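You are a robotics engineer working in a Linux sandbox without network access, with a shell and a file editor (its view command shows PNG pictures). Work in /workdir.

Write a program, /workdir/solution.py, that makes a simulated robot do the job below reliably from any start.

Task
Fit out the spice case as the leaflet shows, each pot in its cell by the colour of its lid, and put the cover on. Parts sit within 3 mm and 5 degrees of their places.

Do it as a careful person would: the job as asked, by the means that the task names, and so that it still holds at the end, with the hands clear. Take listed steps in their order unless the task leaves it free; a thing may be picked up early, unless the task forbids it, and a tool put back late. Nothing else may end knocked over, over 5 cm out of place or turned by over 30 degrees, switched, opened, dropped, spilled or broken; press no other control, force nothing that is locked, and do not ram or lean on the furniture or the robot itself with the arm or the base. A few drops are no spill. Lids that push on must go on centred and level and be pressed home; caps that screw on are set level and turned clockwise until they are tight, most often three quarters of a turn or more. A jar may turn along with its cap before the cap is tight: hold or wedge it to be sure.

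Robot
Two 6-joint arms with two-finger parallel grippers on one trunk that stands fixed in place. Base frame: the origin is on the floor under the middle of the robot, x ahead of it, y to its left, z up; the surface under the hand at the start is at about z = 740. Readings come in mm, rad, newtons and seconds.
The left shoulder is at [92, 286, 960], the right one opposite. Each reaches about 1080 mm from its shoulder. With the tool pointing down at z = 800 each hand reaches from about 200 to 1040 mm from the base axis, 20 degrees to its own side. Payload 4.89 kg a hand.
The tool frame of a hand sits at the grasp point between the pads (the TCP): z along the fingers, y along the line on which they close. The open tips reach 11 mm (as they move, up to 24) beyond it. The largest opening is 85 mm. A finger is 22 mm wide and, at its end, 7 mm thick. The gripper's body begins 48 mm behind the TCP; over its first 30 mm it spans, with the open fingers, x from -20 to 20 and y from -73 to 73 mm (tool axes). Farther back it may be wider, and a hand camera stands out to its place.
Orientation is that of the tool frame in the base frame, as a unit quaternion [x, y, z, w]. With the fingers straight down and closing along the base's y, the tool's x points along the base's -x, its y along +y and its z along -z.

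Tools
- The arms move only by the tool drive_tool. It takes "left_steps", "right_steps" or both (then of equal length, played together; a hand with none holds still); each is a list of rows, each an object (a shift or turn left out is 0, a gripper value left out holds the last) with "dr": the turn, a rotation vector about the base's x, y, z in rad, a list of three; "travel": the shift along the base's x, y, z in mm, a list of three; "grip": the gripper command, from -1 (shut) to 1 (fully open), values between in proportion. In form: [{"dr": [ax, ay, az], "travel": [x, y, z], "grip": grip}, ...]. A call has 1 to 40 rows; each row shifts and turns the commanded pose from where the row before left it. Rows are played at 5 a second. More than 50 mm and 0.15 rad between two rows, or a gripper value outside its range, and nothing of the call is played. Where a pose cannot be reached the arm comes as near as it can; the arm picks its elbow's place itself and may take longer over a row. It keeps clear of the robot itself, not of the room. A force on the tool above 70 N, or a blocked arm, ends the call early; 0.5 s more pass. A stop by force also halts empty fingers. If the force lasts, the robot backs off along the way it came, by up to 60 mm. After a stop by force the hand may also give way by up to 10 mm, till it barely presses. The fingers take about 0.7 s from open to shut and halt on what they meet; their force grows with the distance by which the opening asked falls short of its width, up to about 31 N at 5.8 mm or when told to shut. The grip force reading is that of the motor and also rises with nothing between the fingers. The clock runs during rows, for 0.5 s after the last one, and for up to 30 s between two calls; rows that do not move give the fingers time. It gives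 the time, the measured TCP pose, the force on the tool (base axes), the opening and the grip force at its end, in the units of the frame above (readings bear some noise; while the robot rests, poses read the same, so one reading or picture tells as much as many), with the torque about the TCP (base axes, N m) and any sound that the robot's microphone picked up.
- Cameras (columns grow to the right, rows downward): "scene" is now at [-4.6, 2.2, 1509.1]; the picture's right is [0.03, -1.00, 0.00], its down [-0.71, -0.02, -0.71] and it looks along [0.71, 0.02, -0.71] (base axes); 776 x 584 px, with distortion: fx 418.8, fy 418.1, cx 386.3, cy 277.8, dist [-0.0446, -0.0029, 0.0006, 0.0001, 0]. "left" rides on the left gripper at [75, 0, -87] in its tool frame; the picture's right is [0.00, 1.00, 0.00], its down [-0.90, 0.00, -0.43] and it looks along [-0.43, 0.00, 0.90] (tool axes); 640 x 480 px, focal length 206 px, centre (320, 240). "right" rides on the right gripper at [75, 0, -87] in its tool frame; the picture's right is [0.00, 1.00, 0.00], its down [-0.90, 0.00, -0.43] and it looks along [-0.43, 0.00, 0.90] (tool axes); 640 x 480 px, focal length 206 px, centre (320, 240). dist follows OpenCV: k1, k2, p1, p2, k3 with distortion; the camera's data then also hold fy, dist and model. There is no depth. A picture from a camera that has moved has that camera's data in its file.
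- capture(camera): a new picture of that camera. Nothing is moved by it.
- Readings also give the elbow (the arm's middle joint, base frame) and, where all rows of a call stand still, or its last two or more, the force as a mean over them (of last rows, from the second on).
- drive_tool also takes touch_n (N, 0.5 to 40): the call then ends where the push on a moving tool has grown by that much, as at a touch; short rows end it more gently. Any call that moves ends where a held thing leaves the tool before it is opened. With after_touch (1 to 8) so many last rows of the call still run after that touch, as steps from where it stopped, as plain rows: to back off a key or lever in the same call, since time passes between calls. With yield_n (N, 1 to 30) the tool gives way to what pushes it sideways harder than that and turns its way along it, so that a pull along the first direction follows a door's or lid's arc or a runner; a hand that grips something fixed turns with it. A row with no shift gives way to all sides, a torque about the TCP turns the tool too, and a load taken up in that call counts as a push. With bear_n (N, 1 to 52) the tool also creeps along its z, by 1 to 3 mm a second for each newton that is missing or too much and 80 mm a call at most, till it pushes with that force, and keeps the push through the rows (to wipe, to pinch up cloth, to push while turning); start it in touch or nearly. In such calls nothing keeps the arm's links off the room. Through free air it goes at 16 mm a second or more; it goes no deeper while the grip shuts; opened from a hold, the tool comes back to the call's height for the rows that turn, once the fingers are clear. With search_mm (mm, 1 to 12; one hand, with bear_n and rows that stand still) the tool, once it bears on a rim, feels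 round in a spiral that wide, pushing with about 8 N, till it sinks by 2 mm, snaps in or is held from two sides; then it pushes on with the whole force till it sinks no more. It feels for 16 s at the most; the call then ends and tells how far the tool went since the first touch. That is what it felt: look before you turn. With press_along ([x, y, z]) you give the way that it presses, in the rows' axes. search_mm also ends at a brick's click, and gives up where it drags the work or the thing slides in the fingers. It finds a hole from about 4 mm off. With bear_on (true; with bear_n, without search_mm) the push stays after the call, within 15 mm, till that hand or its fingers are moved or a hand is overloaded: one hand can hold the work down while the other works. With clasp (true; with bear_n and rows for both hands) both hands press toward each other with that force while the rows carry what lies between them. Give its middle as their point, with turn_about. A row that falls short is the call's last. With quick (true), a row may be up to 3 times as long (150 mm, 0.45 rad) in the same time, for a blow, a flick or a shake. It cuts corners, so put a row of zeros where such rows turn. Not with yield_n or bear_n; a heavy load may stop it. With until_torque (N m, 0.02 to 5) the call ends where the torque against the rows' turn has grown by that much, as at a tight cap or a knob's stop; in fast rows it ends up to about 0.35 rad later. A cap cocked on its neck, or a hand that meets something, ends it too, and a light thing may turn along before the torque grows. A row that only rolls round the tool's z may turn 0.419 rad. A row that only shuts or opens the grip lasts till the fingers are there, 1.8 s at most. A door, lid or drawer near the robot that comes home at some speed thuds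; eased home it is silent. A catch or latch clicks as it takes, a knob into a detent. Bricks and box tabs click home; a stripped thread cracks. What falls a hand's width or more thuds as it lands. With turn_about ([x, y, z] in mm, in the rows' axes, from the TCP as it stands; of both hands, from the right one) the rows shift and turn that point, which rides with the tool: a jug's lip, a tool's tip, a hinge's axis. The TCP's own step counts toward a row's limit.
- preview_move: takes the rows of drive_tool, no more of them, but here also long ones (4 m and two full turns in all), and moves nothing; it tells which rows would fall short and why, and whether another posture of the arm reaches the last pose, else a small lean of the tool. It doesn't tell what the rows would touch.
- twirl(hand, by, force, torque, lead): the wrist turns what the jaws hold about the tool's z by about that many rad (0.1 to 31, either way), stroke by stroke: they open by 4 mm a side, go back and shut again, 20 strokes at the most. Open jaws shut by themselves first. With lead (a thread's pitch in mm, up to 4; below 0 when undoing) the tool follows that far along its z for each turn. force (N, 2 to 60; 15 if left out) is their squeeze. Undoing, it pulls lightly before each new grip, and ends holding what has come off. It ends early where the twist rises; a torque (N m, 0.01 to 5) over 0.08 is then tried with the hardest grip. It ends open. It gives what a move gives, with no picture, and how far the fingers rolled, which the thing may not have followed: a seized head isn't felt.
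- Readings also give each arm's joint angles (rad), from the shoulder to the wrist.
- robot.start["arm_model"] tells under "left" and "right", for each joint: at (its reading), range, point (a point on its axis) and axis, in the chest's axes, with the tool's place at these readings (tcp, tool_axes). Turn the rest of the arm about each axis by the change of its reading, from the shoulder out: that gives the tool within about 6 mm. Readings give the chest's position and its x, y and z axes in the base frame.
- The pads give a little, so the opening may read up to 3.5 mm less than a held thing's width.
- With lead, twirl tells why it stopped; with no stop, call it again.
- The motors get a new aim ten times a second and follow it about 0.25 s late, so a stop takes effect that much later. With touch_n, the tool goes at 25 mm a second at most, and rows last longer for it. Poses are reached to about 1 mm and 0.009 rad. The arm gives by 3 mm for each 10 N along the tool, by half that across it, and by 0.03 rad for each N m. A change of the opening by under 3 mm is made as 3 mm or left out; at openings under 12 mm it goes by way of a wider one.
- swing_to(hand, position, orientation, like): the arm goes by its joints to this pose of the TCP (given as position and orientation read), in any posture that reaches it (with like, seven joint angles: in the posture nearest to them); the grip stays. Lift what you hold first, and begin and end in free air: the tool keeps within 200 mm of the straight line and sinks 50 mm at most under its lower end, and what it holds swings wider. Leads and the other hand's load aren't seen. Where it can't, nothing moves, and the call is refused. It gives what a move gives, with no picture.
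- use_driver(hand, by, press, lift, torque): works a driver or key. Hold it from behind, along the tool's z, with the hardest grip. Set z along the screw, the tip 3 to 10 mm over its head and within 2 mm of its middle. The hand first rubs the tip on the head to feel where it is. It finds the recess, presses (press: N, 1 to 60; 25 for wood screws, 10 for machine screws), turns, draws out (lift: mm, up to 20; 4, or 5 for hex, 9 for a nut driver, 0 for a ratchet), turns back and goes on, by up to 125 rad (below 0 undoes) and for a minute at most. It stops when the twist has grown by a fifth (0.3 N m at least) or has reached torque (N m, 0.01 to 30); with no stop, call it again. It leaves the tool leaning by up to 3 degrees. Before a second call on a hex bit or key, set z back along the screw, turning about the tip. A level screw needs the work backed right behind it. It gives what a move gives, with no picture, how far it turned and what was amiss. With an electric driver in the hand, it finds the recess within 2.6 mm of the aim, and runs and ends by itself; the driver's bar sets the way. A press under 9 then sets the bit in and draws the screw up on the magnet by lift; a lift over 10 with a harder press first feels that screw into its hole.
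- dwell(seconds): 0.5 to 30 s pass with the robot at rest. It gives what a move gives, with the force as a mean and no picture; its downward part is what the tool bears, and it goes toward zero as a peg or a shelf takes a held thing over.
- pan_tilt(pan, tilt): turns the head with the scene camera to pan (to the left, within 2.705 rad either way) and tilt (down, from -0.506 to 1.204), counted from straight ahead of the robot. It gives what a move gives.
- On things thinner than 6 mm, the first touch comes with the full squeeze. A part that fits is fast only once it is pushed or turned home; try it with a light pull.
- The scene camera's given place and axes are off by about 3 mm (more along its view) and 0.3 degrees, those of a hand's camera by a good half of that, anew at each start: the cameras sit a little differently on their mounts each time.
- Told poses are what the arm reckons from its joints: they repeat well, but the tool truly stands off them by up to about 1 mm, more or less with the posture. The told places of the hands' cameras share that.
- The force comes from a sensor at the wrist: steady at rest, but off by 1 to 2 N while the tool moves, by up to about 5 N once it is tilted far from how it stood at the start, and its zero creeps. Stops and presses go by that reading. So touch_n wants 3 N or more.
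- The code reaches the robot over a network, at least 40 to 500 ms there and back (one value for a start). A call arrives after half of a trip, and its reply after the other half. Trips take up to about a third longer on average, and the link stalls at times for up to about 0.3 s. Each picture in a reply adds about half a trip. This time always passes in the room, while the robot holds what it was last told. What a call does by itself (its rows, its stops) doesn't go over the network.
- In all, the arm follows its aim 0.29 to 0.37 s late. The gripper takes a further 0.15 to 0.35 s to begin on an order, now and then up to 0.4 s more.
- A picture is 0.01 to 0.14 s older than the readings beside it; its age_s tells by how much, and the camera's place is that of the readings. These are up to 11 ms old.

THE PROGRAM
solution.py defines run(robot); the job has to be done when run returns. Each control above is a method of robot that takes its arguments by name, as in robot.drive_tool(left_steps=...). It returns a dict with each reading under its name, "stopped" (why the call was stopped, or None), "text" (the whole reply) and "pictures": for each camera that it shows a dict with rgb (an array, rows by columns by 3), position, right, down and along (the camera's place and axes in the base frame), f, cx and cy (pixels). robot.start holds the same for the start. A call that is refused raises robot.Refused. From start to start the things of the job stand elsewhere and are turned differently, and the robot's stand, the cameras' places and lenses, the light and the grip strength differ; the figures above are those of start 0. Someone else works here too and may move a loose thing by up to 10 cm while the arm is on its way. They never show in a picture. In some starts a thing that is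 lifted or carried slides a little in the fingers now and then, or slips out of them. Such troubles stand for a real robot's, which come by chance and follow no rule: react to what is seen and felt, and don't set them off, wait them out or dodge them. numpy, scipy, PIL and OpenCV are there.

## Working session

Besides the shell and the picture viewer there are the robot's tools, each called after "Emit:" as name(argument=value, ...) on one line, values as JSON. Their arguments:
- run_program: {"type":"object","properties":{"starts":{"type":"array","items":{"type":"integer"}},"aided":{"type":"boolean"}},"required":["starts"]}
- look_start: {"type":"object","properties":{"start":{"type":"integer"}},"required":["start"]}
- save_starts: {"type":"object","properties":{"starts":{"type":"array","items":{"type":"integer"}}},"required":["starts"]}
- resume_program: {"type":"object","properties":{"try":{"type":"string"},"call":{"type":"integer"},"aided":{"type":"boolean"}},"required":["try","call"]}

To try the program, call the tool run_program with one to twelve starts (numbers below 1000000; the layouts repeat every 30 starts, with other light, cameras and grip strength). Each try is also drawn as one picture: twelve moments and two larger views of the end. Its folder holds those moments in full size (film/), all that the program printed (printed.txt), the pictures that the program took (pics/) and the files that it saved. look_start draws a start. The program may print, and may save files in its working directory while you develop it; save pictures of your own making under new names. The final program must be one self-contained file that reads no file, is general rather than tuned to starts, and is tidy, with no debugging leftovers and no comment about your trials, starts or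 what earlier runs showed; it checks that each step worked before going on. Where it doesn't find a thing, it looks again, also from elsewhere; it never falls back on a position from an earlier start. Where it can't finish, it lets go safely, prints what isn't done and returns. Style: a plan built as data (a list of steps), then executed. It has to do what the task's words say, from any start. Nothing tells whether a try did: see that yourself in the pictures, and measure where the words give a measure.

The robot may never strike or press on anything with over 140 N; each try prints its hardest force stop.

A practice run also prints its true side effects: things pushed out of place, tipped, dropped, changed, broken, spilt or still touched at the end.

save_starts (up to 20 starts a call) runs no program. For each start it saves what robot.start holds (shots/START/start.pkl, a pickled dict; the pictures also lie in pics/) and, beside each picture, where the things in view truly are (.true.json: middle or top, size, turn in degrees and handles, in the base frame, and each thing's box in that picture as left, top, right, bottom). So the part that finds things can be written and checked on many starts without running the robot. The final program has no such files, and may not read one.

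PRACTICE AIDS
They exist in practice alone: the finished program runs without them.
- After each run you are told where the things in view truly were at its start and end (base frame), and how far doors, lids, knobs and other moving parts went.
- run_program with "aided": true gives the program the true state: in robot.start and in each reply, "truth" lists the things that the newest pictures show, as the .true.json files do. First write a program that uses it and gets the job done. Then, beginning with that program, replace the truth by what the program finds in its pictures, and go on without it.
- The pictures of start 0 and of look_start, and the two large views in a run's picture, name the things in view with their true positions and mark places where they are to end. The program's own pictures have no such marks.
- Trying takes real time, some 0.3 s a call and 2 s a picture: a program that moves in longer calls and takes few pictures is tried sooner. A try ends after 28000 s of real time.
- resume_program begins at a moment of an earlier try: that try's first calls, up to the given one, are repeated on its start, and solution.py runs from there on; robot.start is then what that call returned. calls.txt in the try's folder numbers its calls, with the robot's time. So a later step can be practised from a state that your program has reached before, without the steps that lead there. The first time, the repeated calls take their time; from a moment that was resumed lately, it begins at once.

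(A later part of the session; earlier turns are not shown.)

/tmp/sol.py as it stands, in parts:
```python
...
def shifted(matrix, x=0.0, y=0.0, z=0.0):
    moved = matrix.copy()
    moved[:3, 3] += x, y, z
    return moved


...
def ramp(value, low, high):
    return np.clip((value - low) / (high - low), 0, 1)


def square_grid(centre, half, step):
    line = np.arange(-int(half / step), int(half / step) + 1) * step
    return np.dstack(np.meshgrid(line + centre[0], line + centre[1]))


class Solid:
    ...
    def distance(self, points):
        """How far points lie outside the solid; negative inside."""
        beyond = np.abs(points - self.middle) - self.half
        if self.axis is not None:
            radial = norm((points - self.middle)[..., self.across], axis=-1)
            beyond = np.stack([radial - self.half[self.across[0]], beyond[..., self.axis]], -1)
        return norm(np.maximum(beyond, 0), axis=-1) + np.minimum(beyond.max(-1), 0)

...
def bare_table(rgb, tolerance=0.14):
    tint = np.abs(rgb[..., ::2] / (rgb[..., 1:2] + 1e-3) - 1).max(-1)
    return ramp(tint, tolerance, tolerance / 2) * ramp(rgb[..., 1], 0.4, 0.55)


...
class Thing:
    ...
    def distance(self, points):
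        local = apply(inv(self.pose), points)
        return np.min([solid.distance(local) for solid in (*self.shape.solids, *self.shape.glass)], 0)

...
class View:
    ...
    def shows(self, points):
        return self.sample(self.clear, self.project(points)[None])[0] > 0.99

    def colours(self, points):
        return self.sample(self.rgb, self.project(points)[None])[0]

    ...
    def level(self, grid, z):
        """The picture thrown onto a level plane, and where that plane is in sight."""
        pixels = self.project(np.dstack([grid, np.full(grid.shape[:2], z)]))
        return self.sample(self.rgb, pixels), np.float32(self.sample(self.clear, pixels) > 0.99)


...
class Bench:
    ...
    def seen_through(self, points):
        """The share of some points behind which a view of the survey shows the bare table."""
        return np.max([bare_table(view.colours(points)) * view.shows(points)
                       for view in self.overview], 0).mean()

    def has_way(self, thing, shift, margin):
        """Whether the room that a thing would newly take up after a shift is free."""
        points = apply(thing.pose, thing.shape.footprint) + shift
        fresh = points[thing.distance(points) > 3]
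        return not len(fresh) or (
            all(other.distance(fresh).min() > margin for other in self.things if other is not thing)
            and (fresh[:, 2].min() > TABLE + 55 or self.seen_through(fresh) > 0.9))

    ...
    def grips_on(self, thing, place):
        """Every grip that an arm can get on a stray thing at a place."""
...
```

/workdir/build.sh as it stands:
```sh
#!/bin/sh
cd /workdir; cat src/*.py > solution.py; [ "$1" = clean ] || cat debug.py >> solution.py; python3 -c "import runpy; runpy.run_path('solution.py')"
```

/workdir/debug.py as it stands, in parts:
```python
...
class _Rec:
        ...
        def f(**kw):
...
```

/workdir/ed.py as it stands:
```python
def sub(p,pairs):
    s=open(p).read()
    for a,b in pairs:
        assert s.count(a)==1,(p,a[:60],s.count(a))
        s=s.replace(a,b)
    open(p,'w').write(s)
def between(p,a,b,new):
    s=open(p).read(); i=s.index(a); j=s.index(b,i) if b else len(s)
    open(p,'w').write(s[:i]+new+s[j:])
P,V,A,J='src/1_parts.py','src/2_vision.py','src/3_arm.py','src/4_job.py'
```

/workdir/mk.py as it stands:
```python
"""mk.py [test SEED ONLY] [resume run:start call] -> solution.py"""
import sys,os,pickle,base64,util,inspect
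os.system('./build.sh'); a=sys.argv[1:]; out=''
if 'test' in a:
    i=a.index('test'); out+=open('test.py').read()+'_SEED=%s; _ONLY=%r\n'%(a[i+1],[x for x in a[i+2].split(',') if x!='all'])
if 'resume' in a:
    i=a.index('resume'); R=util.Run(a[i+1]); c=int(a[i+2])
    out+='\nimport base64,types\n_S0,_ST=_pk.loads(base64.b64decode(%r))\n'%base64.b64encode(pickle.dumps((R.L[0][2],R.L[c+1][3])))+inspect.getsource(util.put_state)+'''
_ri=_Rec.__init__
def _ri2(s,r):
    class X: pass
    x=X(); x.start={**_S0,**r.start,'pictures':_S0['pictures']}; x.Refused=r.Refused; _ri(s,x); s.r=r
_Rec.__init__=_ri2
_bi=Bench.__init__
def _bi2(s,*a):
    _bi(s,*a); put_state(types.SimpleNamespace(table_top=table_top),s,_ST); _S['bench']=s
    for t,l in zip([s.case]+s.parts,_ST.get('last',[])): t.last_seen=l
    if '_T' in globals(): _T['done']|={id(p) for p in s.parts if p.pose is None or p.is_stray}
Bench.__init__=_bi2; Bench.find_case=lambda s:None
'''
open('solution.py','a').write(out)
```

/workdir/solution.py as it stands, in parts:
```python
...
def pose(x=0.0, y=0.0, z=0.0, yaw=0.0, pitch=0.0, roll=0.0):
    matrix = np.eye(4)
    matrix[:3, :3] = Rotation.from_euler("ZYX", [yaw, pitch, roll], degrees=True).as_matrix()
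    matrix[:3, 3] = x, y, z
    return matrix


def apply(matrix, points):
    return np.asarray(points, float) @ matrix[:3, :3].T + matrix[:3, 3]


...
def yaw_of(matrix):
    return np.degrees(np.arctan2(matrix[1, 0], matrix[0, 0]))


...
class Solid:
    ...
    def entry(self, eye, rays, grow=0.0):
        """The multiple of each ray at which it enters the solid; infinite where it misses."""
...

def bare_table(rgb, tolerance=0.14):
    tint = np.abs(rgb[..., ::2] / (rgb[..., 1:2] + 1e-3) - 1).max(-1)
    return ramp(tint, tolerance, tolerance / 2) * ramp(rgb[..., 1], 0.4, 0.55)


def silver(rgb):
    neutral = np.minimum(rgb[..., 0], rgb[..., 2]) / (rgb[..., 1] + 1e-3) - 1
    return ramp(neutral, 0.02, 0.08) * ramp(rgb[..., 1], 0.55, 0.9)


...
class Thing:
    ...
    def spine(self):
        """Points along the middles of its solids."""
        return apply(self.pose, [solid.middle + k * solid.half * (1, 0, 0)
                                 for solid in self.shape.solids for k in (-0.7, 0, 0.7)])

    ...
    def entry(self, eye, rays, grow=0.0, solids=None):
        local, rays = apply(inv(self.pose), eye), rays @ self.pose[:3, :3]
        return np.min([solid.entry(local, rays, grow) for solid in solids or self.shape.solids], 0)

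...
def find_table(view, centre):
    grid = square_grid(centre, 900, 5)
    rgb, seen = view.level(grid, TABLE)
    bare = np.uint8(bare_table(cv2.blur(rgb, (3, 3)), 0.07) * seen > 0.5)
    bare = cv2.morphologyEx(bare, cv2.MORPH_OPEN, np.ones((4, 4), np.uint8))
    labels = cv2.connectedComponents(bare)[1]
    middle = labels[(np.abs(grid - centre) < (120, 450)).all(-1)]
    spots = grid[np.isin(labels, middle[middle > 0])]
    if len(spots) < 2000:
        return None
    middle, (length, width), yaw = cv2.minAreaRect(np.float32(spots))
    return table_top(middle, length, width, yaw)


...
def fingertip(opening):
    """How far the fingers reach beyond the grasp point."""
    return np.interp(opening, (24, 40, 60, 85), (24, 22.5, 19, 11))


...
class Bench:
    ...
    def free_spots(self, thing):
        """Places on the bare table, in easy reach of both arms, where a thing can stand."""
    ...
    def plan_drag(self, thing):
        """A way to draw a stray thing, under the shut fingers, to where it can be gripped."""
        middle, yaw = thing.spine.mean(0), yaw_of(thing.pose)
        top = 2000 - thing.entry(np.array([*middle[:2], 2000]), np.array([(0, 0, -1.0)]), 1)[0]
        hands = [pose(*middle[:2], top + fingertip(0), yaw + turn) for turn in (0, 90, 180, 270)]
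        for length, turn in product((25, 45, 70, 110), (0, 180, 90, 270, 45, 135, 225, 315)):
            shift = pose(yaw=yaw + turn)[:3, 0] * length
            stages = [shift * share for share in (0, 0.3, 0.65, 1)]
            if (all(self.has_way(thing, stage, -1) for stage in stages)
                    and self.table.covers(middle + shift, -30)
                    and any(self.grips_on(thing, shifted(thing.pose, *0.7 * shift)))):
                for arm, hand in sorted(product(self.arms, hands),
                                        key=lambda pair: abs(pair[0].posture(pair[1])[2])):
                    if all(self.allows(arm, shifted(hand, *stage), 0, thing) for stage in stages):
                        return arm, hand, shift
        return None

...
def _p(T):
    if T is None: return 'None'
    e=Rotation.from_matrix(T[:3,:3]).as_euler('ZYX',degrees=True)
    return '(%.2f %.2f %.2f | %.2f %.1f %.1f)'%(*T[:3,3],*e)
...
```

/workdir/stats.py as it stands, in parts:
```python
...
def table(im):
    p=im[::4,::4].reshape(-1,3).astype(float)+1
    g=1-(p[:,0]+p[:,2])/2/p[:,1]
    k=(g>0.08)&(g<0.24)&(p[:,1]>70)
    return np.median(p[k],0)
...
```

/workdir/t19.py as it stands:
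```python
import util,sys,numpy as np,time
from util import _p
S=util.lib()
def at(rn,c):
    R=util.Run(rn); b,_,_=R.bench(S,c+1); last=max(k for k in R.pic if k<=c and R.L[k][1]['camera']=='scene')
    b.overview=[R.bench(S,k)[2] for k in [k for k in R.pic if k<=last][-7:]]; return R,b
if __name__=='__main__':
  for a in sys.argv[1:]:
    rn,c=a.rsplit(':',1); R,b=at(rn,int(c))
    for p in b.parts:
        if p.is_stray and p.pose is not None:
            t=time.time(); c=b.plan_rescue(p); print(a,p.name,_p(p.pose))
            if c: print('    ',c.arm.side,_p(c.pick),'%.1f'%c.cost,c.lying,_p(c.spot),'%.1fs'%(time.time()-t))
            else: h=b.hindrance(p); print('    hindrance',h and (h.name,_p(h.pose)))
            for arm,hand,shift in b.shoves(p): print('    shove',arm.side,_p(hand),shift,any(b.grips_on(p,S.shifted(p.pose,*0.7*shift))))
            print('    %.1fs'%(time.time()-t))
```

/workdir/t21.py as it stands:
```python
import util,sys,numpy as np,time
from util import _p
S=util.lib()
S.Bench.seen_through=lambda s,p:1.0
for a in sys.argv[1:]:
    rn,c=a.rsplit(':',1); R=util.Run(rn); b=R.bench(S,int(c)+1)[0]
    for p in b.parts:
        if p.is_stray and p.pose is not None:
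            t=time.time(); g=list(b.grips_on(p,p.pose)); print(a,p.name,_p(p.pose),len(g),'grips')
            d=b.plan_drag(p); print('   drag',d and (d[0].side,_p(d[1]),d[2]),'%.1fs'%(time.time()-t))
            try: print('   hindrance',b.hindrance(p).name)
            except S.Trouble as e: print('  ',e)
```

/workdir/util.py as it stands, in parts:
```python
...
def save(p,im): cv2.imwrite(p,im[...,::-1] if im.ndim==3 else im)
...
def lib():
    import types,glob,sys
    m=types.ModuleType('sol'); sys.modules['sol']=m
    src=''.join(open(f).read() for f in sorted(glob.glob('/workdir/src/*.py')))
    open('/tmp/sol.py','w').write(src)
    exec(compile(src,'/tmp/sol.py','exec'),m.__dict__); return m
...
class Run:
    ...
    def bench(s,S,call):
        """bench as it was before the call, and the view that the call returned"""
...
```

```bash
cd /workdir && python3 - <<'E'
from ed import *
sub(J,[("""        middle, yaw = thing.spine.mean(0), yaw_of(thing.pose)
        top = 2000 - thing.entry(np.array([*middle[:2], 2000]), np.array([(0, 0, -1.0)]), 1)[0]
        hands = [pose(*middle[:2], top + fingertip(0), yaw + turn) for turn in (0, 90, 180, 270)]
        for length, turn in product((25, 45, 70, 110), (0, 180, 90, 270, 45, 135, 225, 315)):
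""","""        body = max(thing.shape.solids, key=lambda solid: solid.half[0])
        middle, yaw = apply(thing.pose, body.middle), yaw_of(thing.pose)
        top = middle[2] + body.half[1:] @ np.abs(thing.pose[2, 1:3])
        hands = [pose(*middle[:2], top + fingertip(0), yaw + turn) for turn in (0, 90, 180, 270)]
        for length, turn in sorted(product((25, 45, 70, 110), range(0, 360, 45)),
                                   key=lambda way: way[0] * (2.5 if way[1] % 180 else 1)):
""")])
E
python3 t21.py 20:12:341 19:13:67 17:6:75 17:11:75 | grep drag; python3 mk.py test 1 all resume 20:12 318; tail -c 900 solution.py; sed -n 312,322p runs/020_start12/calls.txt; head -3 runs/020_start12/calls.txt
```

```text
   drag ('right', '(567.49 -448.64 772.00 | -28.76 0.0 0.0)', array([-6.99, 24.  ,  0.  ])) 0.2s
   drag ('left', '(743.89 142.83 802.35 | 8.29 0.0 0.0)', array([  6.49, -44.53,  -0.  ])) 0.5s
   drag ('left', '(885.82 256.73 807.79 | -1.40 0.0 0.0)', array([ 1.1 , 44.99,  0.  ])) 0.3s
   drag ('left', '(725.15 265.74 772.00 | 6.02 0.0 0.0)', array([  2.62, -24.86,  -0.  ])) 0.1s
st['things']): t.pose,t.fitted,t.inspected=p,f,h
    for a,(m,h,g,aim,*fg) in zip(b.arms,st['arms']): a.first_grip=fg[0] if fg else g; a.mount[:]=m; a.held=None if h is None else ts[h]; a.grip=g; a.aim=aim
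    for t,f in zip(ts[1:],st.get('stray',[0]*21)[1:]): t.shape=b.shapes[t.name].stray if f else b.shapes[t.name]
    b.table=S.table_top(*st['table']); b.head_mount[:]=st['head']

_ri=_Rec.__init__
def _ri2(s,r):
    class X: pass
    x=X(); x.start={**_S0,**r.start,'pictures':_S0['pictures']}; x.Refused=r.Refused; _ri(s,x); s.r=r
_Rec.__init__=_ri2
_bi=Bench.__init__
def _bi2(s,*a):
    _bi(s,*a); put_state(types.SimpleNamespace(table_top=table_top),s,_ST); _S['bench']=s
    for t,l in zip([s.case]+s.parts,_ST.get('last',[])): t.last_seen=l
    if '_T' in globals(): _T['done']|={id(p) for p in s.parts if p.pose is None or p.is_stray}
Bench.__init__=_bi2; Bench.find_case=lambda s:None
312 800.7 s drive_tool
313 803.0 s drive_tool
314 805.8 s drive_tool
315 809.5 s drive_tool
316 809.8 s capture
317 812.5 s drive_tool
318 812.7 s capture
319 815.2 s drive_tool
320 815.5 s capture
321 818.1 s drive_tool
322 820.9 s drive_tool
1 3.5 s drive_tool
2 5.8 s drive_tool
3 6.0 s capture
```

```bash
cd /workdir && python3 mk.py test 1 all resume 20:12 315 && python3 -c "import runpy; runpy.run_path('solution.py')"
```

```text
(no output)
```

Emit:
resume_program(try="runs/020_start12", call=315, aided=true)

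```text
start 12: the program ran to its end; ended at 1150 s after 117 calls; force stops 0; side effects: none; picture: runs/021_start12/film.png
truly, at the start (base frame, mm): spice case middle [669.0, -181.0, 766.0], turned 0.0 degrees; long divider middle [679.0, 170.0, 776.0], turned -91.0 degrees; long divider middle [711.0, 170.0, 776.0], turned -91.0 degrees; long divider middle [743.0, 170.0, 776.0], turned -91.0 degrees; short divider middle [414.0, -484.0, 776.0], turned -89.0 degrees; short divider middle [446.0, -483.0, 776.0], turned -89.0 degrees; short divider middle [478.0, -483.0, 776.0], turned -89.0 degrees; paprika pot middle [605.0, 107.0, 773.0], turned -69.0 degrees; saffron pot middle [616.0, 335.0, 773.0], turned -73.0 degrees; turmeric pot middle [435.0, 92.0, 773.0], turned 37.0 degrees; cardamom pot middle [416.0, 252.0, 773.0], turned -48.0 degrees; fennel pot middle [423.0, 174.0, 773.0], turned -105.0 degrees; juniper pot middle [507.0, 38.0, 773.0], turned -85.0 degrees; sumac pot middle [506.0, 219.0, 773.0], turned -37.0 degrees; mace pot middle [527.0, 316.0, 773.0], turned -167.0 degrees; clove pot middle [437.0, 2.0, 773.0], turned -8.0 degrees
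truly, at the end (base frame, mm): spice case middle [669.0, -181.0, 766.0], turned 0.0 degrees; long divider middle [669.0, -133.0, 766.0], turned -180.0 degrees; long divider middle [669.0, -186.0, 766.0], turned -180.0 degrees; long divider middle [669.0, -240.0, 766.0], turned 0.0 degrees; short divider middle [560.0, -443.0, 744.0], turned -119.0 degrees; short divider middle [445.0, -484.0, 776.0], turned -89.0 degrees; short divider middle [477.0, -483.0, 776.0], turned -89.0 degrees; paprika pot middle [605.0, 107.0, 773.0], turned -69.0 degrees; saffron pot middle [616.0, 335.0, 773.0], turned -73.0 degrees; turmeric pot middle [435.0, 92.0, 773.0], turned 37.0 degrees; cardamom pot middle [416.0, 252.0, 773.0], turned -48.0 degrees; fennel pot middle [423.0, 174.0, 773.0], turned -105.0 degrees; juniper pot middle [507.0, 38.0, 773.0], turned -85.0 degrees; sumac pot middle [506.0, 219.0, 773.0], turned -37.0 degrees; mace pot middle [527.0, 316.0, 773.0], turned -167.0 degrees; clove pot middle [437.0, 2.0, 773.0], turned -8.0 degrees
```

```bash
cd /workdir; cat > lg.sh <<'E'
#!/bin/sh
# lg.sh run_start from to
grep -v '\]      [a-z]\|^ *$\|case change\|squared\|lined\|survey cpu\| ! \|confirm\|lowered\|felt\|held change\|evidence\|slots' runs/$1/printed.txt | sed -n "${2:-1},${3:-70}p" | cut -c1-170
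E
chmod +x lg.sh; ./lg.sh 021_start12 1 30; rm -f /tmp/m.png; python3 - <<'E'
import util,numpy as np
S=util.lib()
R=util.Run('21:12'); print(R.pic)
E
```

```text
[c22 p10 t871] STRAYS short divider [ 480. -410.] 0.48 (543.11 -438.40 739.33 | -118.91 -0.2 -87.2) [0.48, 0.45, 0.4, 0.35]
[c28 p13 t892] STRAYS short divider [ 559. -447.] 0.52 (542.91 -437.43 740.33 | -118.72 -0.0 -88.8) [0.52, 0.52, 0.48, 0.47]
[c28 p13 t892]     FALLEN short divider (558.69 -446.08 740.00 | -118.72 0.0 0.0) None
[c28 p13 t892] STEP long divider (0.00 47.50 8.00 | 0.00 0.0 0.0)
[c28 p13 t892] STEP long divider (0.00 -5.50 8.00 | 0.00 0.0 0.0)
[c28 p13 t892] STEP long divider (0.00 -58.50 8.00 | 0.00 0.0 0.0)
[c28 p13 t892] STEP short divider (-53.00 18.75 8.00 | 90.00 0.0 0.0)
Trouble with the short divider: the cover cannot be moved out of the way.
[c50 p23 t954] STRAYS short divider [ 559. -446.] 0.51 (543.64 -436.14 739.27 | -118.71 0.0 -88.4) [0.5, 0.5, 0.35, 0.35]
[c50 p23 t954]     FALLEN short divider (559.42 -444.78 740.00 | -118.71 0.0 0.0) None
[c50 p23 t954] STEP short divider (-53.00 18.75 8.00 | 90.00 0.0 0.0)
Trouble with the short divider: the cover cannot be moved out of the way.
[c72 p33 t1017] STRAYS short divider [ 559. -445.] 0.52 (544.70 -435.85 739.28 | -118.48 0.3 -88.8) [0.52, 0.51, 0.51, 0.37]
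[c72 p33 t1017]     FALLEN short divider (560.52 -444.43 740.00 | -118.48 0.0 0.0) None
[c72 p33 t1017] STEP short divider (-53.00 18.75 8.00 | 90.00 0.0 0.0)
Trouble with the short divider: the cover cannot be moved out of the way.
[c94 p43 t1079] STRAYS short divider [ 561. -444.] 0.49 (543.44 -437.23 739.81 | -118.78 -0.1 -89.1) [0.49, 0.48, 0.35, 0.35]
[c94 p43 t1079]     FALLEN short divider (559.22 -445.90 740.00 | -118.78 0.0 0.0) None
[c94 p43 t1079] STEP short divider (-53.00 18.75 8.00 | 90.00 0.0 0.0)
Trouble with the short divider: the cover cannot be moved out of the way.
[c116 p53 t1143] STRAYS short divider [ 559. -446.] 0.52 (543.90 -436.14 740.06 | -118.78 0.0 -89.2) [0.52, 0.51, 0.51, 0.35]
[c116 p53 t1143]     FALLEN short divider (559.67 -444.81 740.00 | -118.78 0.0 0.0) None
SKIPPED short divider
Not done: short divider, short divider, short divider, red pot, orange pot, yellow pot, green pot, teal pot, blue pot, purple pot, pink pot, brown pot, black pot, grey po
[c117 p53 t1150] END real 401 cpu 109
{3: '/workdir/runs/021_start12/pics/364_left.png', 5: '/workdir/runs/021_start12/pics/366_left.png', 7: '/workdir/runs/021_start12/pics/368_left.png', 10: '/workdir/runs/021_start12/pics/371_right.png', 12: '/workdir/runs/021_start12/pics/373_right.png', 14: '/workdir/runs/021_start12/pics/375_right.png', 16: '/workdir/runs/021_start12/pics/377_scene.png', 18: '/workdir/runs/021_start12/pics/379_right.png', 20: '/workdir/runs/021_start12/pics/381_right.png', 22: '/workdir/runs/021_start12/pics/383_right.png', 24: '/workdir/runs/021_start12/pics/386_right.png', 26: '/workdir/runs/021_start12/pics/388_right.png', 28: '/workdir/runs/021_start12/pics/390_right.png', 31: '/workdir/runs/021_start12/pics/393_left.png', 33: '/workdir/runs/021_start12/pics/395_left.png',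 35: '/workdir/runs/021_start12/pics/397_left.png', 38: '/workdir/runs/021_start12/pics/400_right.png', 40: '/workdir/runs/021_start12/pics/402_right.png', 42: '/workdir/runs/021_start12/pics/404_right.png', 44: '/workdir/runs/021_start12/pics/406_scene.png', 46: '/workdir/runs/021_start12/pics/408_right.png', 48: '/workdir/runs/021_start12/pics/410_right.png', 50: '/workdir/runs/021_start12/pics/412_right.png', 53: '/workdir/runs/021_start12/pics/415_left.png', 55: '/workdir/runs/021_start12/pics/417_left.png', 57: '/workdir/runs/021_start12/pics/420_left.png', 60: '/workdir/runs/021_start12/pics/423_right.png', 62: '/workdir/runs/021_start12/pics/425_right.png', 64: '/workdir/runs/021_start12/pics/427_right.png', 66: '/workdir/runs/021_start12/pics/429_scene.png', 68: '/workdir/runs/021_start12/pics/431_right.png', 70: '/workdir/runs/021_start12/pics/433_right.png', 72: '/workdir/runs/021_start12/pics/435_right.png', 75: '/workdir/runs/021_start12/pics/438_left.png', 77: '/workdir/runs/021_start12/pics/440_left.png', 79: '/workdir/runs/021_start12/pics/442_left.png', 82: '/workdir/runs/021_start12/pics/446_right.png', 84: '/workdir/runs/021_start12/pics/448_right.png', 86: '/workdir/runs/021_start12/pics/450_right.png', 88: '/workdir/runs/021_start12/pics/452_scene.png', 90: '/workdir/runs/021_start12/pics/454_right.png', 92: '/workdir/runs/021_start12/pics/456_right.png', 94: '/workdir/runs/021_start12/pics/458_right.png', 97: '/workdir/runs/021_start12/pics/461_left.png', 99: '/workdir/runs/021_start12/pics/463_left.png', 101: '/workdir/runs/021_start12/pics/465_left.png', 104: '/workdir/runs/021_start12/pics/468_right.png', 106: '/workdir/runs/021_start12/pics/471_right.png', 108: '/workdir/runs/021_start12/pics/473_right.png', 110: '/workdir/runs/021_start12/pics/475_scene.png',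 112: '/workdir/runs/021_start12/pics/477_right.png', 114: '/workdir/runs/021_start12/pics/479_right.png', 116: '/workdir/runs/021_start12/pics/481_right.png'}
```

```bash
cd /workdir && rm -f /tmp/m.png; python3 - <<'E'
import t19,util,numpy as np,cv2
from itertools import product
S=t19.S
R,b=t19.at('21:12',28); thing=[p for p in b.parts if p.is_stray][0]; yaw=S.yaw_of(thing.pose)
for length,turn in product((25,45,70),(0,180,225,270,315)):
    shift=S.pose(yaw=yaw+turn)[:3,0]*length; o=[]
    for k in (.3,.65,1):
        P=S.apply(thing.pose,thing.shape.footprint)+shift*k; f=P[thing.distance(P)>3]; o.append(round(float(b.seen_through(f)),2) if len(f) else None)
    print(length,turn,o,b.has_way(thing,shift,-1),any(b.grips_on(thing,S.shifted(thing.pose,*.7*shift))))
g=S.square_grid((560,-440),170,1.0)
pl=[v.level(g,744) for v in b.overview]
m=np.max([S.bare_table(r)*s for r,s in pl],0)
v=R.bench(S,26)[2]
im=np.hstack([np.dstack([m*255]*3),np.clip(pl[4][0]*130,0,255),np.clip(v.level(g,744)[0]*130,0,255)]).astype(np.uint8)
util.save('/tmp/m.png',cv2.resize(im,None,fx=1.6,fy=1.6))
E
```

```text
25 0 [0.31, 0.54, 0.65] False False
25 180 [0.33, 0.67, 0.75] False False
25 225 [0.56, 0.71, 0.8] False True
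25 270 [0.61, 0.67, 0.68] False True
25 315 [0.48, 0.56, 0.56] False True
45 0 [0.59, 0.67, 0.65] False False
45 180 [0.62, 0.78, 0.85] False False
45 225 [0.69, 0.83, 0.92] True True
45 270 [0.64, 0.69, 0.69] False True
45 315 [0.56, 0.54, 0.5] False True
70 0 [0.65, 0.65, 0.67] False False
70 180 [0.72, 0.85, 0.93] False False
70 225 [0.79, 0.92, 0.96] True True
70 270 [0.67, 0.69, 0.57] False True
70 315 [0.58, 0.5, 0.37] False True
```

View /tmp/m.png

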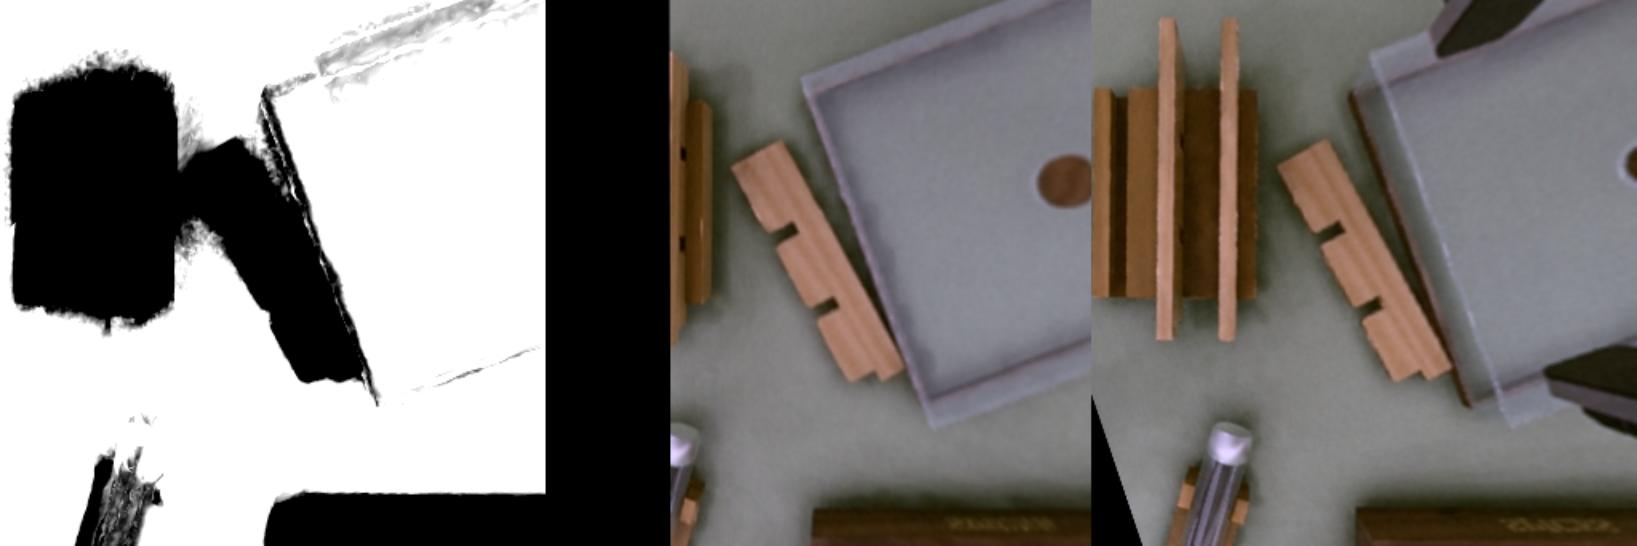

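```bash
cd /workdir && rm -f /tmp/m.png; python3 - <<'E'
import t19,util,numpy as np,cv2
S=t19.S
R,b=t19.at('21:12',28)
for P in [(510,-500,740),(505,-470,740),(560,-395,740),(570,-480,740),(600,-355,740),(880,-100,770),(700,-480,740)]:
    print(P,[np.round([c[0]/c[1]-1,c[1],c[2]/c[1]-1],2).tolist() for v in b.overview for c in v.colours(np.array([P],float)) if v.shows(np.array([P],float))[0]][:4])
def new(rgb):
    tints=rgb[...,::2]/(rgb[...,1:2]+1e-3)-1
    shade=S.ramp(rgb[...,1],1.0,0.5)
    return S.ramp(tints.max(-1),0.09,0.05)*S.ramp(-tints.min(-1)-0.35*shade,0.14,0.07)*S.ramp(rgb[...,1],0.2,0.3)
g=S.square_grid(b.table.pose[:2,3],680,2.0)
pl=[v.level(g,740) for v in b.overview]
ms=[np.max([f(cv2.blur(r,(2,2)))*s for r,s in pl],0)[:,140:540] for f in (S.bare_table,new)]
util.save('/tmp/m.png',cv2.resize((np.hstack(ms)*255).astype(np.uint8),None,fx=1.5,fy=1.5))
E
```

```text
(510, -500, 740) [[0.1599999964237213, 0.27000001072883606, -0.5400000214576721], [0.46000000834465027, 0.36000001430511475, -0.5299999713897705], [0.3499999940395355, 0.75, -0.15000000596046448], [0.3400000035762787, 0.5400000214576721, -0.27000001072883606]]
(505, -470, 740) [[0.0, 0.6100000143051147, -0.10999999940395355], [-0.019999999552965164, 0.44999998807907104, -0.3199999928474426], [0.009999999776482582, 0.6299999952316284, -0.12999999523162842], [0.019999999552965164, 0.5699999928474426, -0.17000000178813934]]
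(560, -395, 740) [[0.029999999329447746, 0.8100000023841858, -0.03999999910593033], [0.029999999329447746, 0.7799999713897705, -0.05000000074505806], [0.019999999552965164, 0.8100000023841858, -0.029999999329447746], [0.019999999552965164, 0.7699999809265137, -0.05000000074505806]]
(570, -480, 740) [[0.25, 0.6200000047683716, -0.20999999344348907], [0.029999999329447746, 0.3499999940395355, -0.4300000071525574], [-0.009999999776482582, 0.5, -0.2199999988079071], [0.029999999329447746, 0.4699999988079071, -0.18000000715255737]]
(600, -355, 740) [[0.0, 1.0, -0.009999999776482582], [-0.0, 0.8999999761581421, -0.019999999552965164], [0.0, 1.0, -0.0], [0.0, 0.9700000286102295, -0.019999999552965164]]
(880, -100, 770) [[0.09000000357627869, 1.1200000047683716, 0.10000000149011612], [0.10000000149011612, 1.149999976158142, 0.11999999731779099], [0.10000000149011612, 1.2000000476837158, 0.11999999731779099], [0.10000000149011612, 1.2200000286102295, 0.12999999523162842]]
(700, -480, 740) [[0.009999999776482582, 1.0700000524520874, 0.05999999865889549], [-0.009999999776482582, 1.0099999904632568, 0.05999999865889549], [-0.009999999776482582, 1.059999942779541, 0.05000000074505806], [-0.019999999552965164, 1.0299999713897705, 0.05000000074505806]]
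```

View /tmp/m.png

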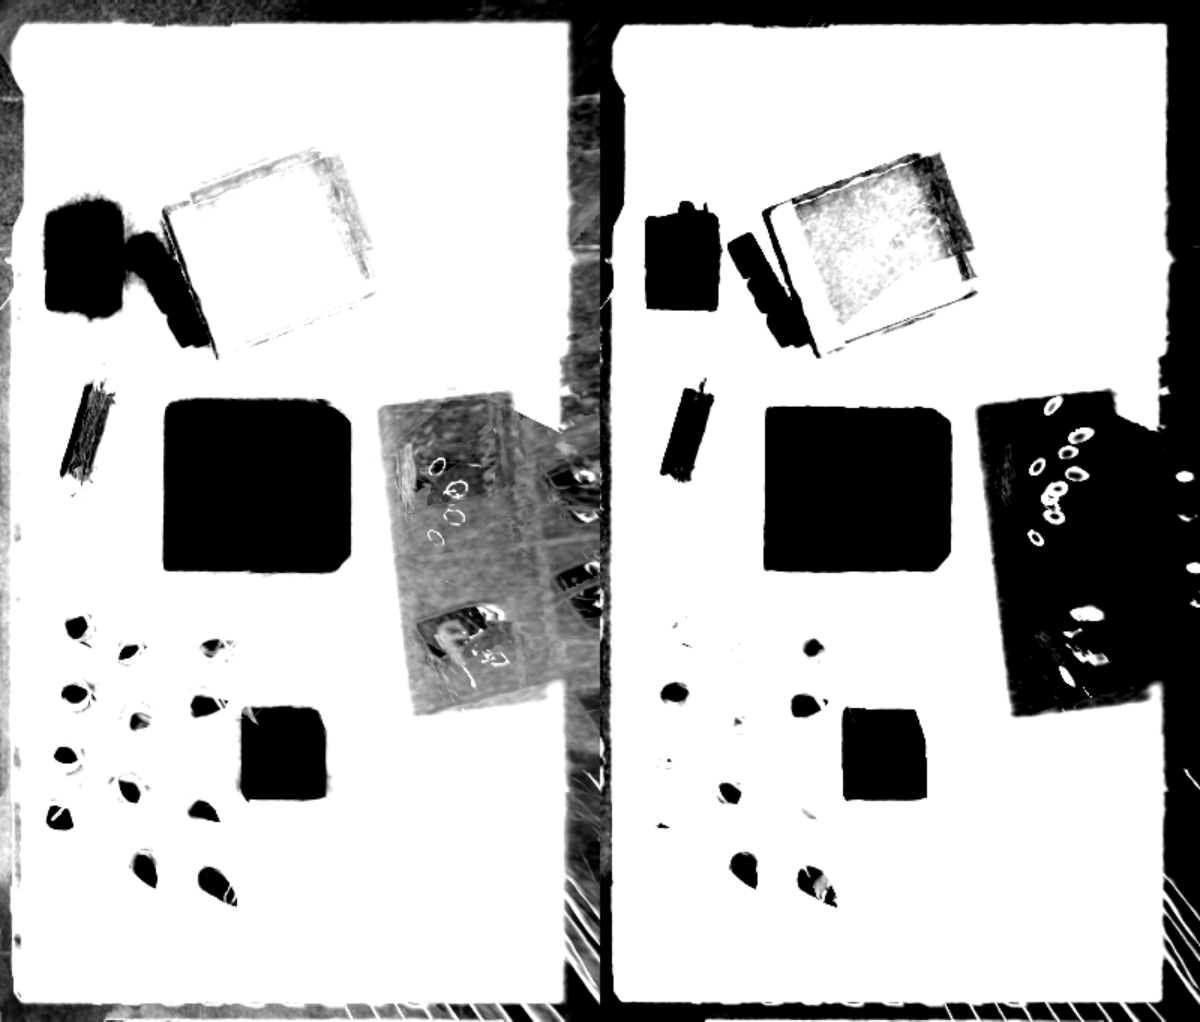

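```bash
cd /workdir && python3 - <<'E'
from ed import *
between(P,"def bare_table(","def silver(","""def tints(rgb):
    return rgb[..., ::2] / (rgb[..., 1:2] + 1e-3) - 1


def lit_table(rgb):
    return (np.abs(tints(rgb)).max(-1) < 0.052) & (rgb[..., 1] > 0.47)


def bare_table(rgb):
    \"\"\"The table top, also in the shade, where it is a deeper green.\"\"\"
    deeper = -tints(rgb).min(-1) - 0.35 * ramp(rgb[..., 1], 1.0, 0.5)
    return (ramp(tints(rgb).max(-1), 0.09, 0.05) * ramp(deeper, 0.14, 0.07)
            * ramp(rgb[..., 1], 0.2, 0.3))


""")
sub(P,[("""    neutral = np.minimum(rgb[..., 0], rgb[..., 2]) / (rgb[..., 1] + 1e-3) - 1
    return ramp(neutral, 0.02, 0.08)""","""    return ramp(tints(rgb).min(-1), 0.02, 0.08)""")])
sub(V,[("bare_table(cv2.blur(rgb, (3, 3)), 0.07) * seen > 0.5","lit_table(cv2.blur(rgb, (3, 3))) * seen")])
import t19,util,numpy as np
S=t19.S
R,b=t19.at('21:12',28); thing=[p for p in b.parts if p.is_stray][0]
d=b.plan_drag(thing); print(d and (d[0].side,util._p(d[1]),d[2]))
for p in (b.parts[0],b.parts[6],thing): print(p.name,[util._p(s) for s in b.free_spots(p)][:8],len(b.free_spots(p)))
E
python3 mk.py test 1 all resume 20:12 315 && python3 -c "import runpy; runpy.run_path('solution.py')"
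```

```text
('right', '(566.58 -450.41 772.00 | -28.72 0.0 0.0)', array([-12.61,  43.2 ,   0.  ]))
long divider ['(686.87 -12.76 740.00 | 15.00 0.0 0.0)', '(494.87 -152.76 740.00 | 105.00 0.0 0.0)', '(502.87 -120.76 740.00 | 90.00 0.0 0.0)', '(710.87 11.24 740.00 | 30.00 0.0 0.0)', '(674.87 -24.76 740.00 | 0.00 0.0 0.0)', '(718.87 31.24 740.00 | 45.00 0.0 0.0)', '(506.87 -68.76 740.00 | 30.00 0.0 0.0)', '(518.87 -44.76 740.00 | 15.00 0.0 0.0)'] 24
red pot ['(694.87 -16.76 740.00 | 0.00 0.0 0.0)', '(498.87 -140.76 740.00 | 0.00 0.0 0.0)', '(734.87 -16.76 740.00 | 0.00 0.0 0.0)', '(498.87 -100.76 740.00 | 0.00 0.0 0.0)', '(774.87 -16.76 740.00 | 0.00 0.0 0.0)', '(714.87 19.24 740.00 | 0.00 0.0 0.0)', '(754.87 19.24 740.00 | 0.00 0.0 0.0)', '(458.87 -100.76 740.00 | 0.00 0.0 0.0)'] 8
short divider ['(502.87 -108.76 740.00 | 90.00 0.0 0.0)', '(490.87 -140.76 740.00 | 105.00 0.0 0.0)', '(722.87 7.24 740.00 | 30.00 0.0 0.0)', '(474.87 -124.76 740.00 | 120.00 0.0 0.0)', '(730.87 23.24 740.00 | 45.00 0.0 0.0)', '(494.87 -56.76 740.00 | 30.00 0.0 0.0)', '(722.87 -8.76 740.00 | 15.00 0.0 0.0)', '(506.87 -92.76 740.00 | 75.00 0.0 0.0)'] 24
```

Emit:
resume_program(try="runs/020_start12", call=315, aided=true)

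```text
start 12: the program ran to its end; ended at 2560 s after 733 calls; force stops 0; side effects: none; picture: runs/022_start12/film.png
truly, at the start (base frame, mm): spice case middle [669.0, -181.0, 766.0], turned 0.0 degrees; long divider middle [679.0, 170.0, 776.0], turned -91.0 degrees; long divider middle [711.0, 170.0, 776.0], turned -91.0 degrees; long divider middle [743.0, 170.0, 776.0], turned -91.0 degrees; short divider middle [414.0, -484.0, 776.0], turned -89.0 degrees; short divider middle [446.0, -483.0, 776.0], turned -89.0 degrees; short divider middle [478.0, -483.0, 776.0], turned -89.0 degrees; paprika pot middle [605.0, 107.0, 773.0], turned -69.0 degrees; saffron pot middle [616.0, 335.0, 773.0], turned -73.0 degrees; turmeric pot middle [435.0, 92.0, 773.0], turned 37.0 degrees; cardamom pot middle [416.0, 252.0, 773.0], turned -48.0 degrees; fennel pot middle [423.0, 174.0, 773.0], turned -105.0 degrees; juniper pot middle [507.0, 38.0, 773.0], turned -85.0 degrees; sumac pot middle [506.0, 219.0, 773.0], turned -37.0 degrees; mace pot middle [527.0, 316.0, 773.0], turned -167.0 degrees; clove pot middle [437.0, 2.0, 773.0], turned -8.0 degrees
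truly, at the end (base frame, mm): spice case middle [669.0, -180.0, 766.0], turned 0.0 degrees; long divider middle [669.0, -132.0, 766.0], turned -180.0 degrees; long divider middle [669.0, -185.0, 766.0], turned -180.0 degrees; long divider middle [670.0, -239.0, 766.0], turned 0.0 degrees; short divider middle [616.0, -161.0, 766.0], turned 90.0 degrees; short divider middle [670.0, -161.0, 766.0], turned 90.0 degrees; short divider middle [722.0, -161.0, 766.0], turned 90.0 degrees; paprika pot middle [589.0, -105.0, 781.0], turned -99.0 degrees; saffron pot middle [644.0, -106.0, 781.0], turned -161.0 degrees; turmeric pot middle [697.0, -106.0, 781.0], turned 22.0 degrees; cardamom pot middle [750.0, -106.0, 781.0], turned -116.0 degrees; fennel pot middle [589.0, -160.0, 781.0], turned -136.0 degrees; juniper pot middle [643.0, -160.0, 781.0], turned -100.0 degrees; sumac pot middle [696.0, -160.0, 781.0], turned -67.0 degrees; mace pot middle [750.0, -159.0, 781.0], turned -161.0 degrees; clove pot middle [590.0, -213.0, 781.0], turned -23.0 degrees
```

```bash
cd /workdir; python3 sum.py 22 | grep -v '^   \.\.$' | cut -c1-200 | head -90
```

```text
== 022_start12
  c22 STRAYS short divider [ 480. -410.] 0.47 (542.79 -438.19 739.75 | -118.89 -0.1 -87.2) [0.47, 0.46, 0.39, 0.36]  
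  c28 STRAYS short divider [ 559. -447.] 0.49 (543.57 -436.47 739.59 | -118.73 -0.2 -88.3) [0.49, 0.49, 0.35, 0.34]  
  c28 FALLEN short divider (559.35 -445.11 740.00 | -118.73 0.0 0.0) None  
c28 short divider 
  c28 TEXT drag right (567.24 -449.44 772.00 | -28.73 0.0 0.0) [-21.92  12.02   0.  ]  
  c40 STRAYS short divider [ 559. -445.] 0.53 (525.27 -425.52 739.83 | -114.68 0.2 -90.1) [0.53, 0.52, 0.34, 0.33]  
   .. R
  c46 TEXT hand over  
c90 short divider  R
  c101 TEXT test drop at (585.04 -249.14 835.92 | 41.73 0.1 0.1)  
  c Trouble with the short divider: test drop.  
  c123 STRAYS short divider [ 585. -249.] 0.46 (577.26 -348.74 741.29 | -7.35 -0.3 -92.8) [0.45, 0.42, 0.38, 0.33]  
  c129 STRAYS short divider [ 580. -331.] 0.51 (580.30 -348.83 740.25 | -7.42 -0.5 -90.2) [0.51, 0.51, 0.36, 0.36]  
  c129 FALLEN short divider (582.62 -330.98 740.00 | -7.42 0.0 0.0) None  
c129 short divider  R
  c135 TEXT hand over  
   .. relay c144 held[-3.3 -1.0 -0.1|0.1 0.0] gap-2.1 R gap0.3 seat[-0.6 0.1 0.1|0.7 -0.0 s1.00]
c181 short divider  R
  c192 TEXT test drop at (593.80 -252.30 835.88 | 41.84 0.1 -0.2)  
  c Trouble with the short divider: test drop.  
  c214 STRAYS short divider [ 594. -252.] 0.48 (584.09 -314.97 739.34 | 176.49 0.4 -88.0) [0.48, 0.41, 0.34, 0.33]  
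  c220 STRAYS short divider [ 583. -333.] 0.54 (584.00 -314.57 740.66 | 176.52 0.8 -90.1) [0.54, 0.54, 0.36, 0.36]  
  c220 FALLEN short divider (582.91 -332.53 740.00 | 176.52 0.0 0.0) None  
c220 short divider  L
  c227 TEXT hand over  
c269 red pot  L
  c276 TEXT test drop at (605.27 107.62 835.55 | -14.94 -0.8 0.6)  
  c Trouble with the red pot: test drop.  
c308 orange pot  L
  c315 TEXT test drop at (642.15 -104.44 835.84 | -44.56 -0.0 -0.4)  
  c Trouble with the orange pot: test drop.  
  c318 TRUTH saffron pot [606. -11. 761.] -123.0 tilt 90  
  c337 STRAYS orange pot [ 642. -104.] 0.48 (638.84 -27.49 767.22 | -32.88 79.8 178.0) [0.2]  
  c343 STRAYS orange pot [614. -13.] 0.57 (635.35 -29.58 757.57 | -16.42 90.0 -163.6) [0.57, 0.54, 0.38, 0.37]  
  c343 FALLEN orange pot (607.62 -11.69 740.00 | 147.16 0.0 0.0) None  
c343 orange pot  R relay gap0.2
  c358 TRUTH saffron pot [715. -11. 761.] -90.0 tilt 90  
  c362 STRAYS orange pot [716. -13.] 0.44 (747.53 -13.66 750.87 | -176.45 82.4 5.9) [0.43, 0.39, 0.38, 0.38]  
   .. L(tilt -30,0) relay
  c371 TRUTH saffron pot [699. -17. 873.] -146.0 tilt 7  
   .. gap2.9 L
  c379 TRUTH paprika pot [ 588. -105.  781.] -99.0 tilt 0  
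  c379 TRUTH saffron pot [698. -18. 773.] -146.0 tilt 0  
c413 green pot  L
  c420 TEXT ['heard: thud']  
  c420 TEXT test drop at (722.61 -75.25 834.86 | -40.86 -0.2 0.1)  
  c Trouble with the green pot: test drop.  
  c423 TRUTH cardamom pot [691.  42. 761.] 11.0 tilt 90  
  c442 STRAYS green pot [723. -75.]  []  
  c449 STRAYS green pot [693.  43.] 0.58 (697.38 7.88 757.05 | -69.44 89.8 -170.6) [0.57, 0.53, 0.39, 0.38]  
  c449 FALLEN green pot (691.01 40.26 740.00 | 101.12 0.0 0.0) None  
c449 green pot  R(tilt 45,0) relay gap-2.9 L gap0.7 seat[0.0 0.5 1.9|-0.0 0.1 s0.68]
c537 pink pot  R
  c545 TEXT ['heard: thud']  
  c545 TEXT test drop at (675.68 -0.15 835.81 | 45.39 -0.1 -0.1)  
  c Trouble with the pink pot: test drop.  
  c548 TRUTH mace pot [642.  72. 773.] -161.0 tilt 0  
c654 tube  R c666 held[0.8 -0.0 2.0|0.1 -2.6] c669 held[-0.8 0.1 -2.0|-0.2 2.6] gap-0.5 seat[-0.4 -0.2 -0.2|0.4 0.0 s0.96]
c677 cover  R gap5.4 gap-2.8 seatBAD[-0.2 -0.6 -3.5|-0.0 0.1 s0.95] c718 held[0.1 -0.8 -2.9|-0.0 -0.1] gap-2.4 seatBAD[0.6 -0.3 -3.1|-0.0 0.1 s0.95]
  c The cover was felt to go home, but no picture bears that out.  
  c The case is fitted out and covered.  
  c733 END real 2191 cpu 177 seated 16 [c733 p194 t2560] EN
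```

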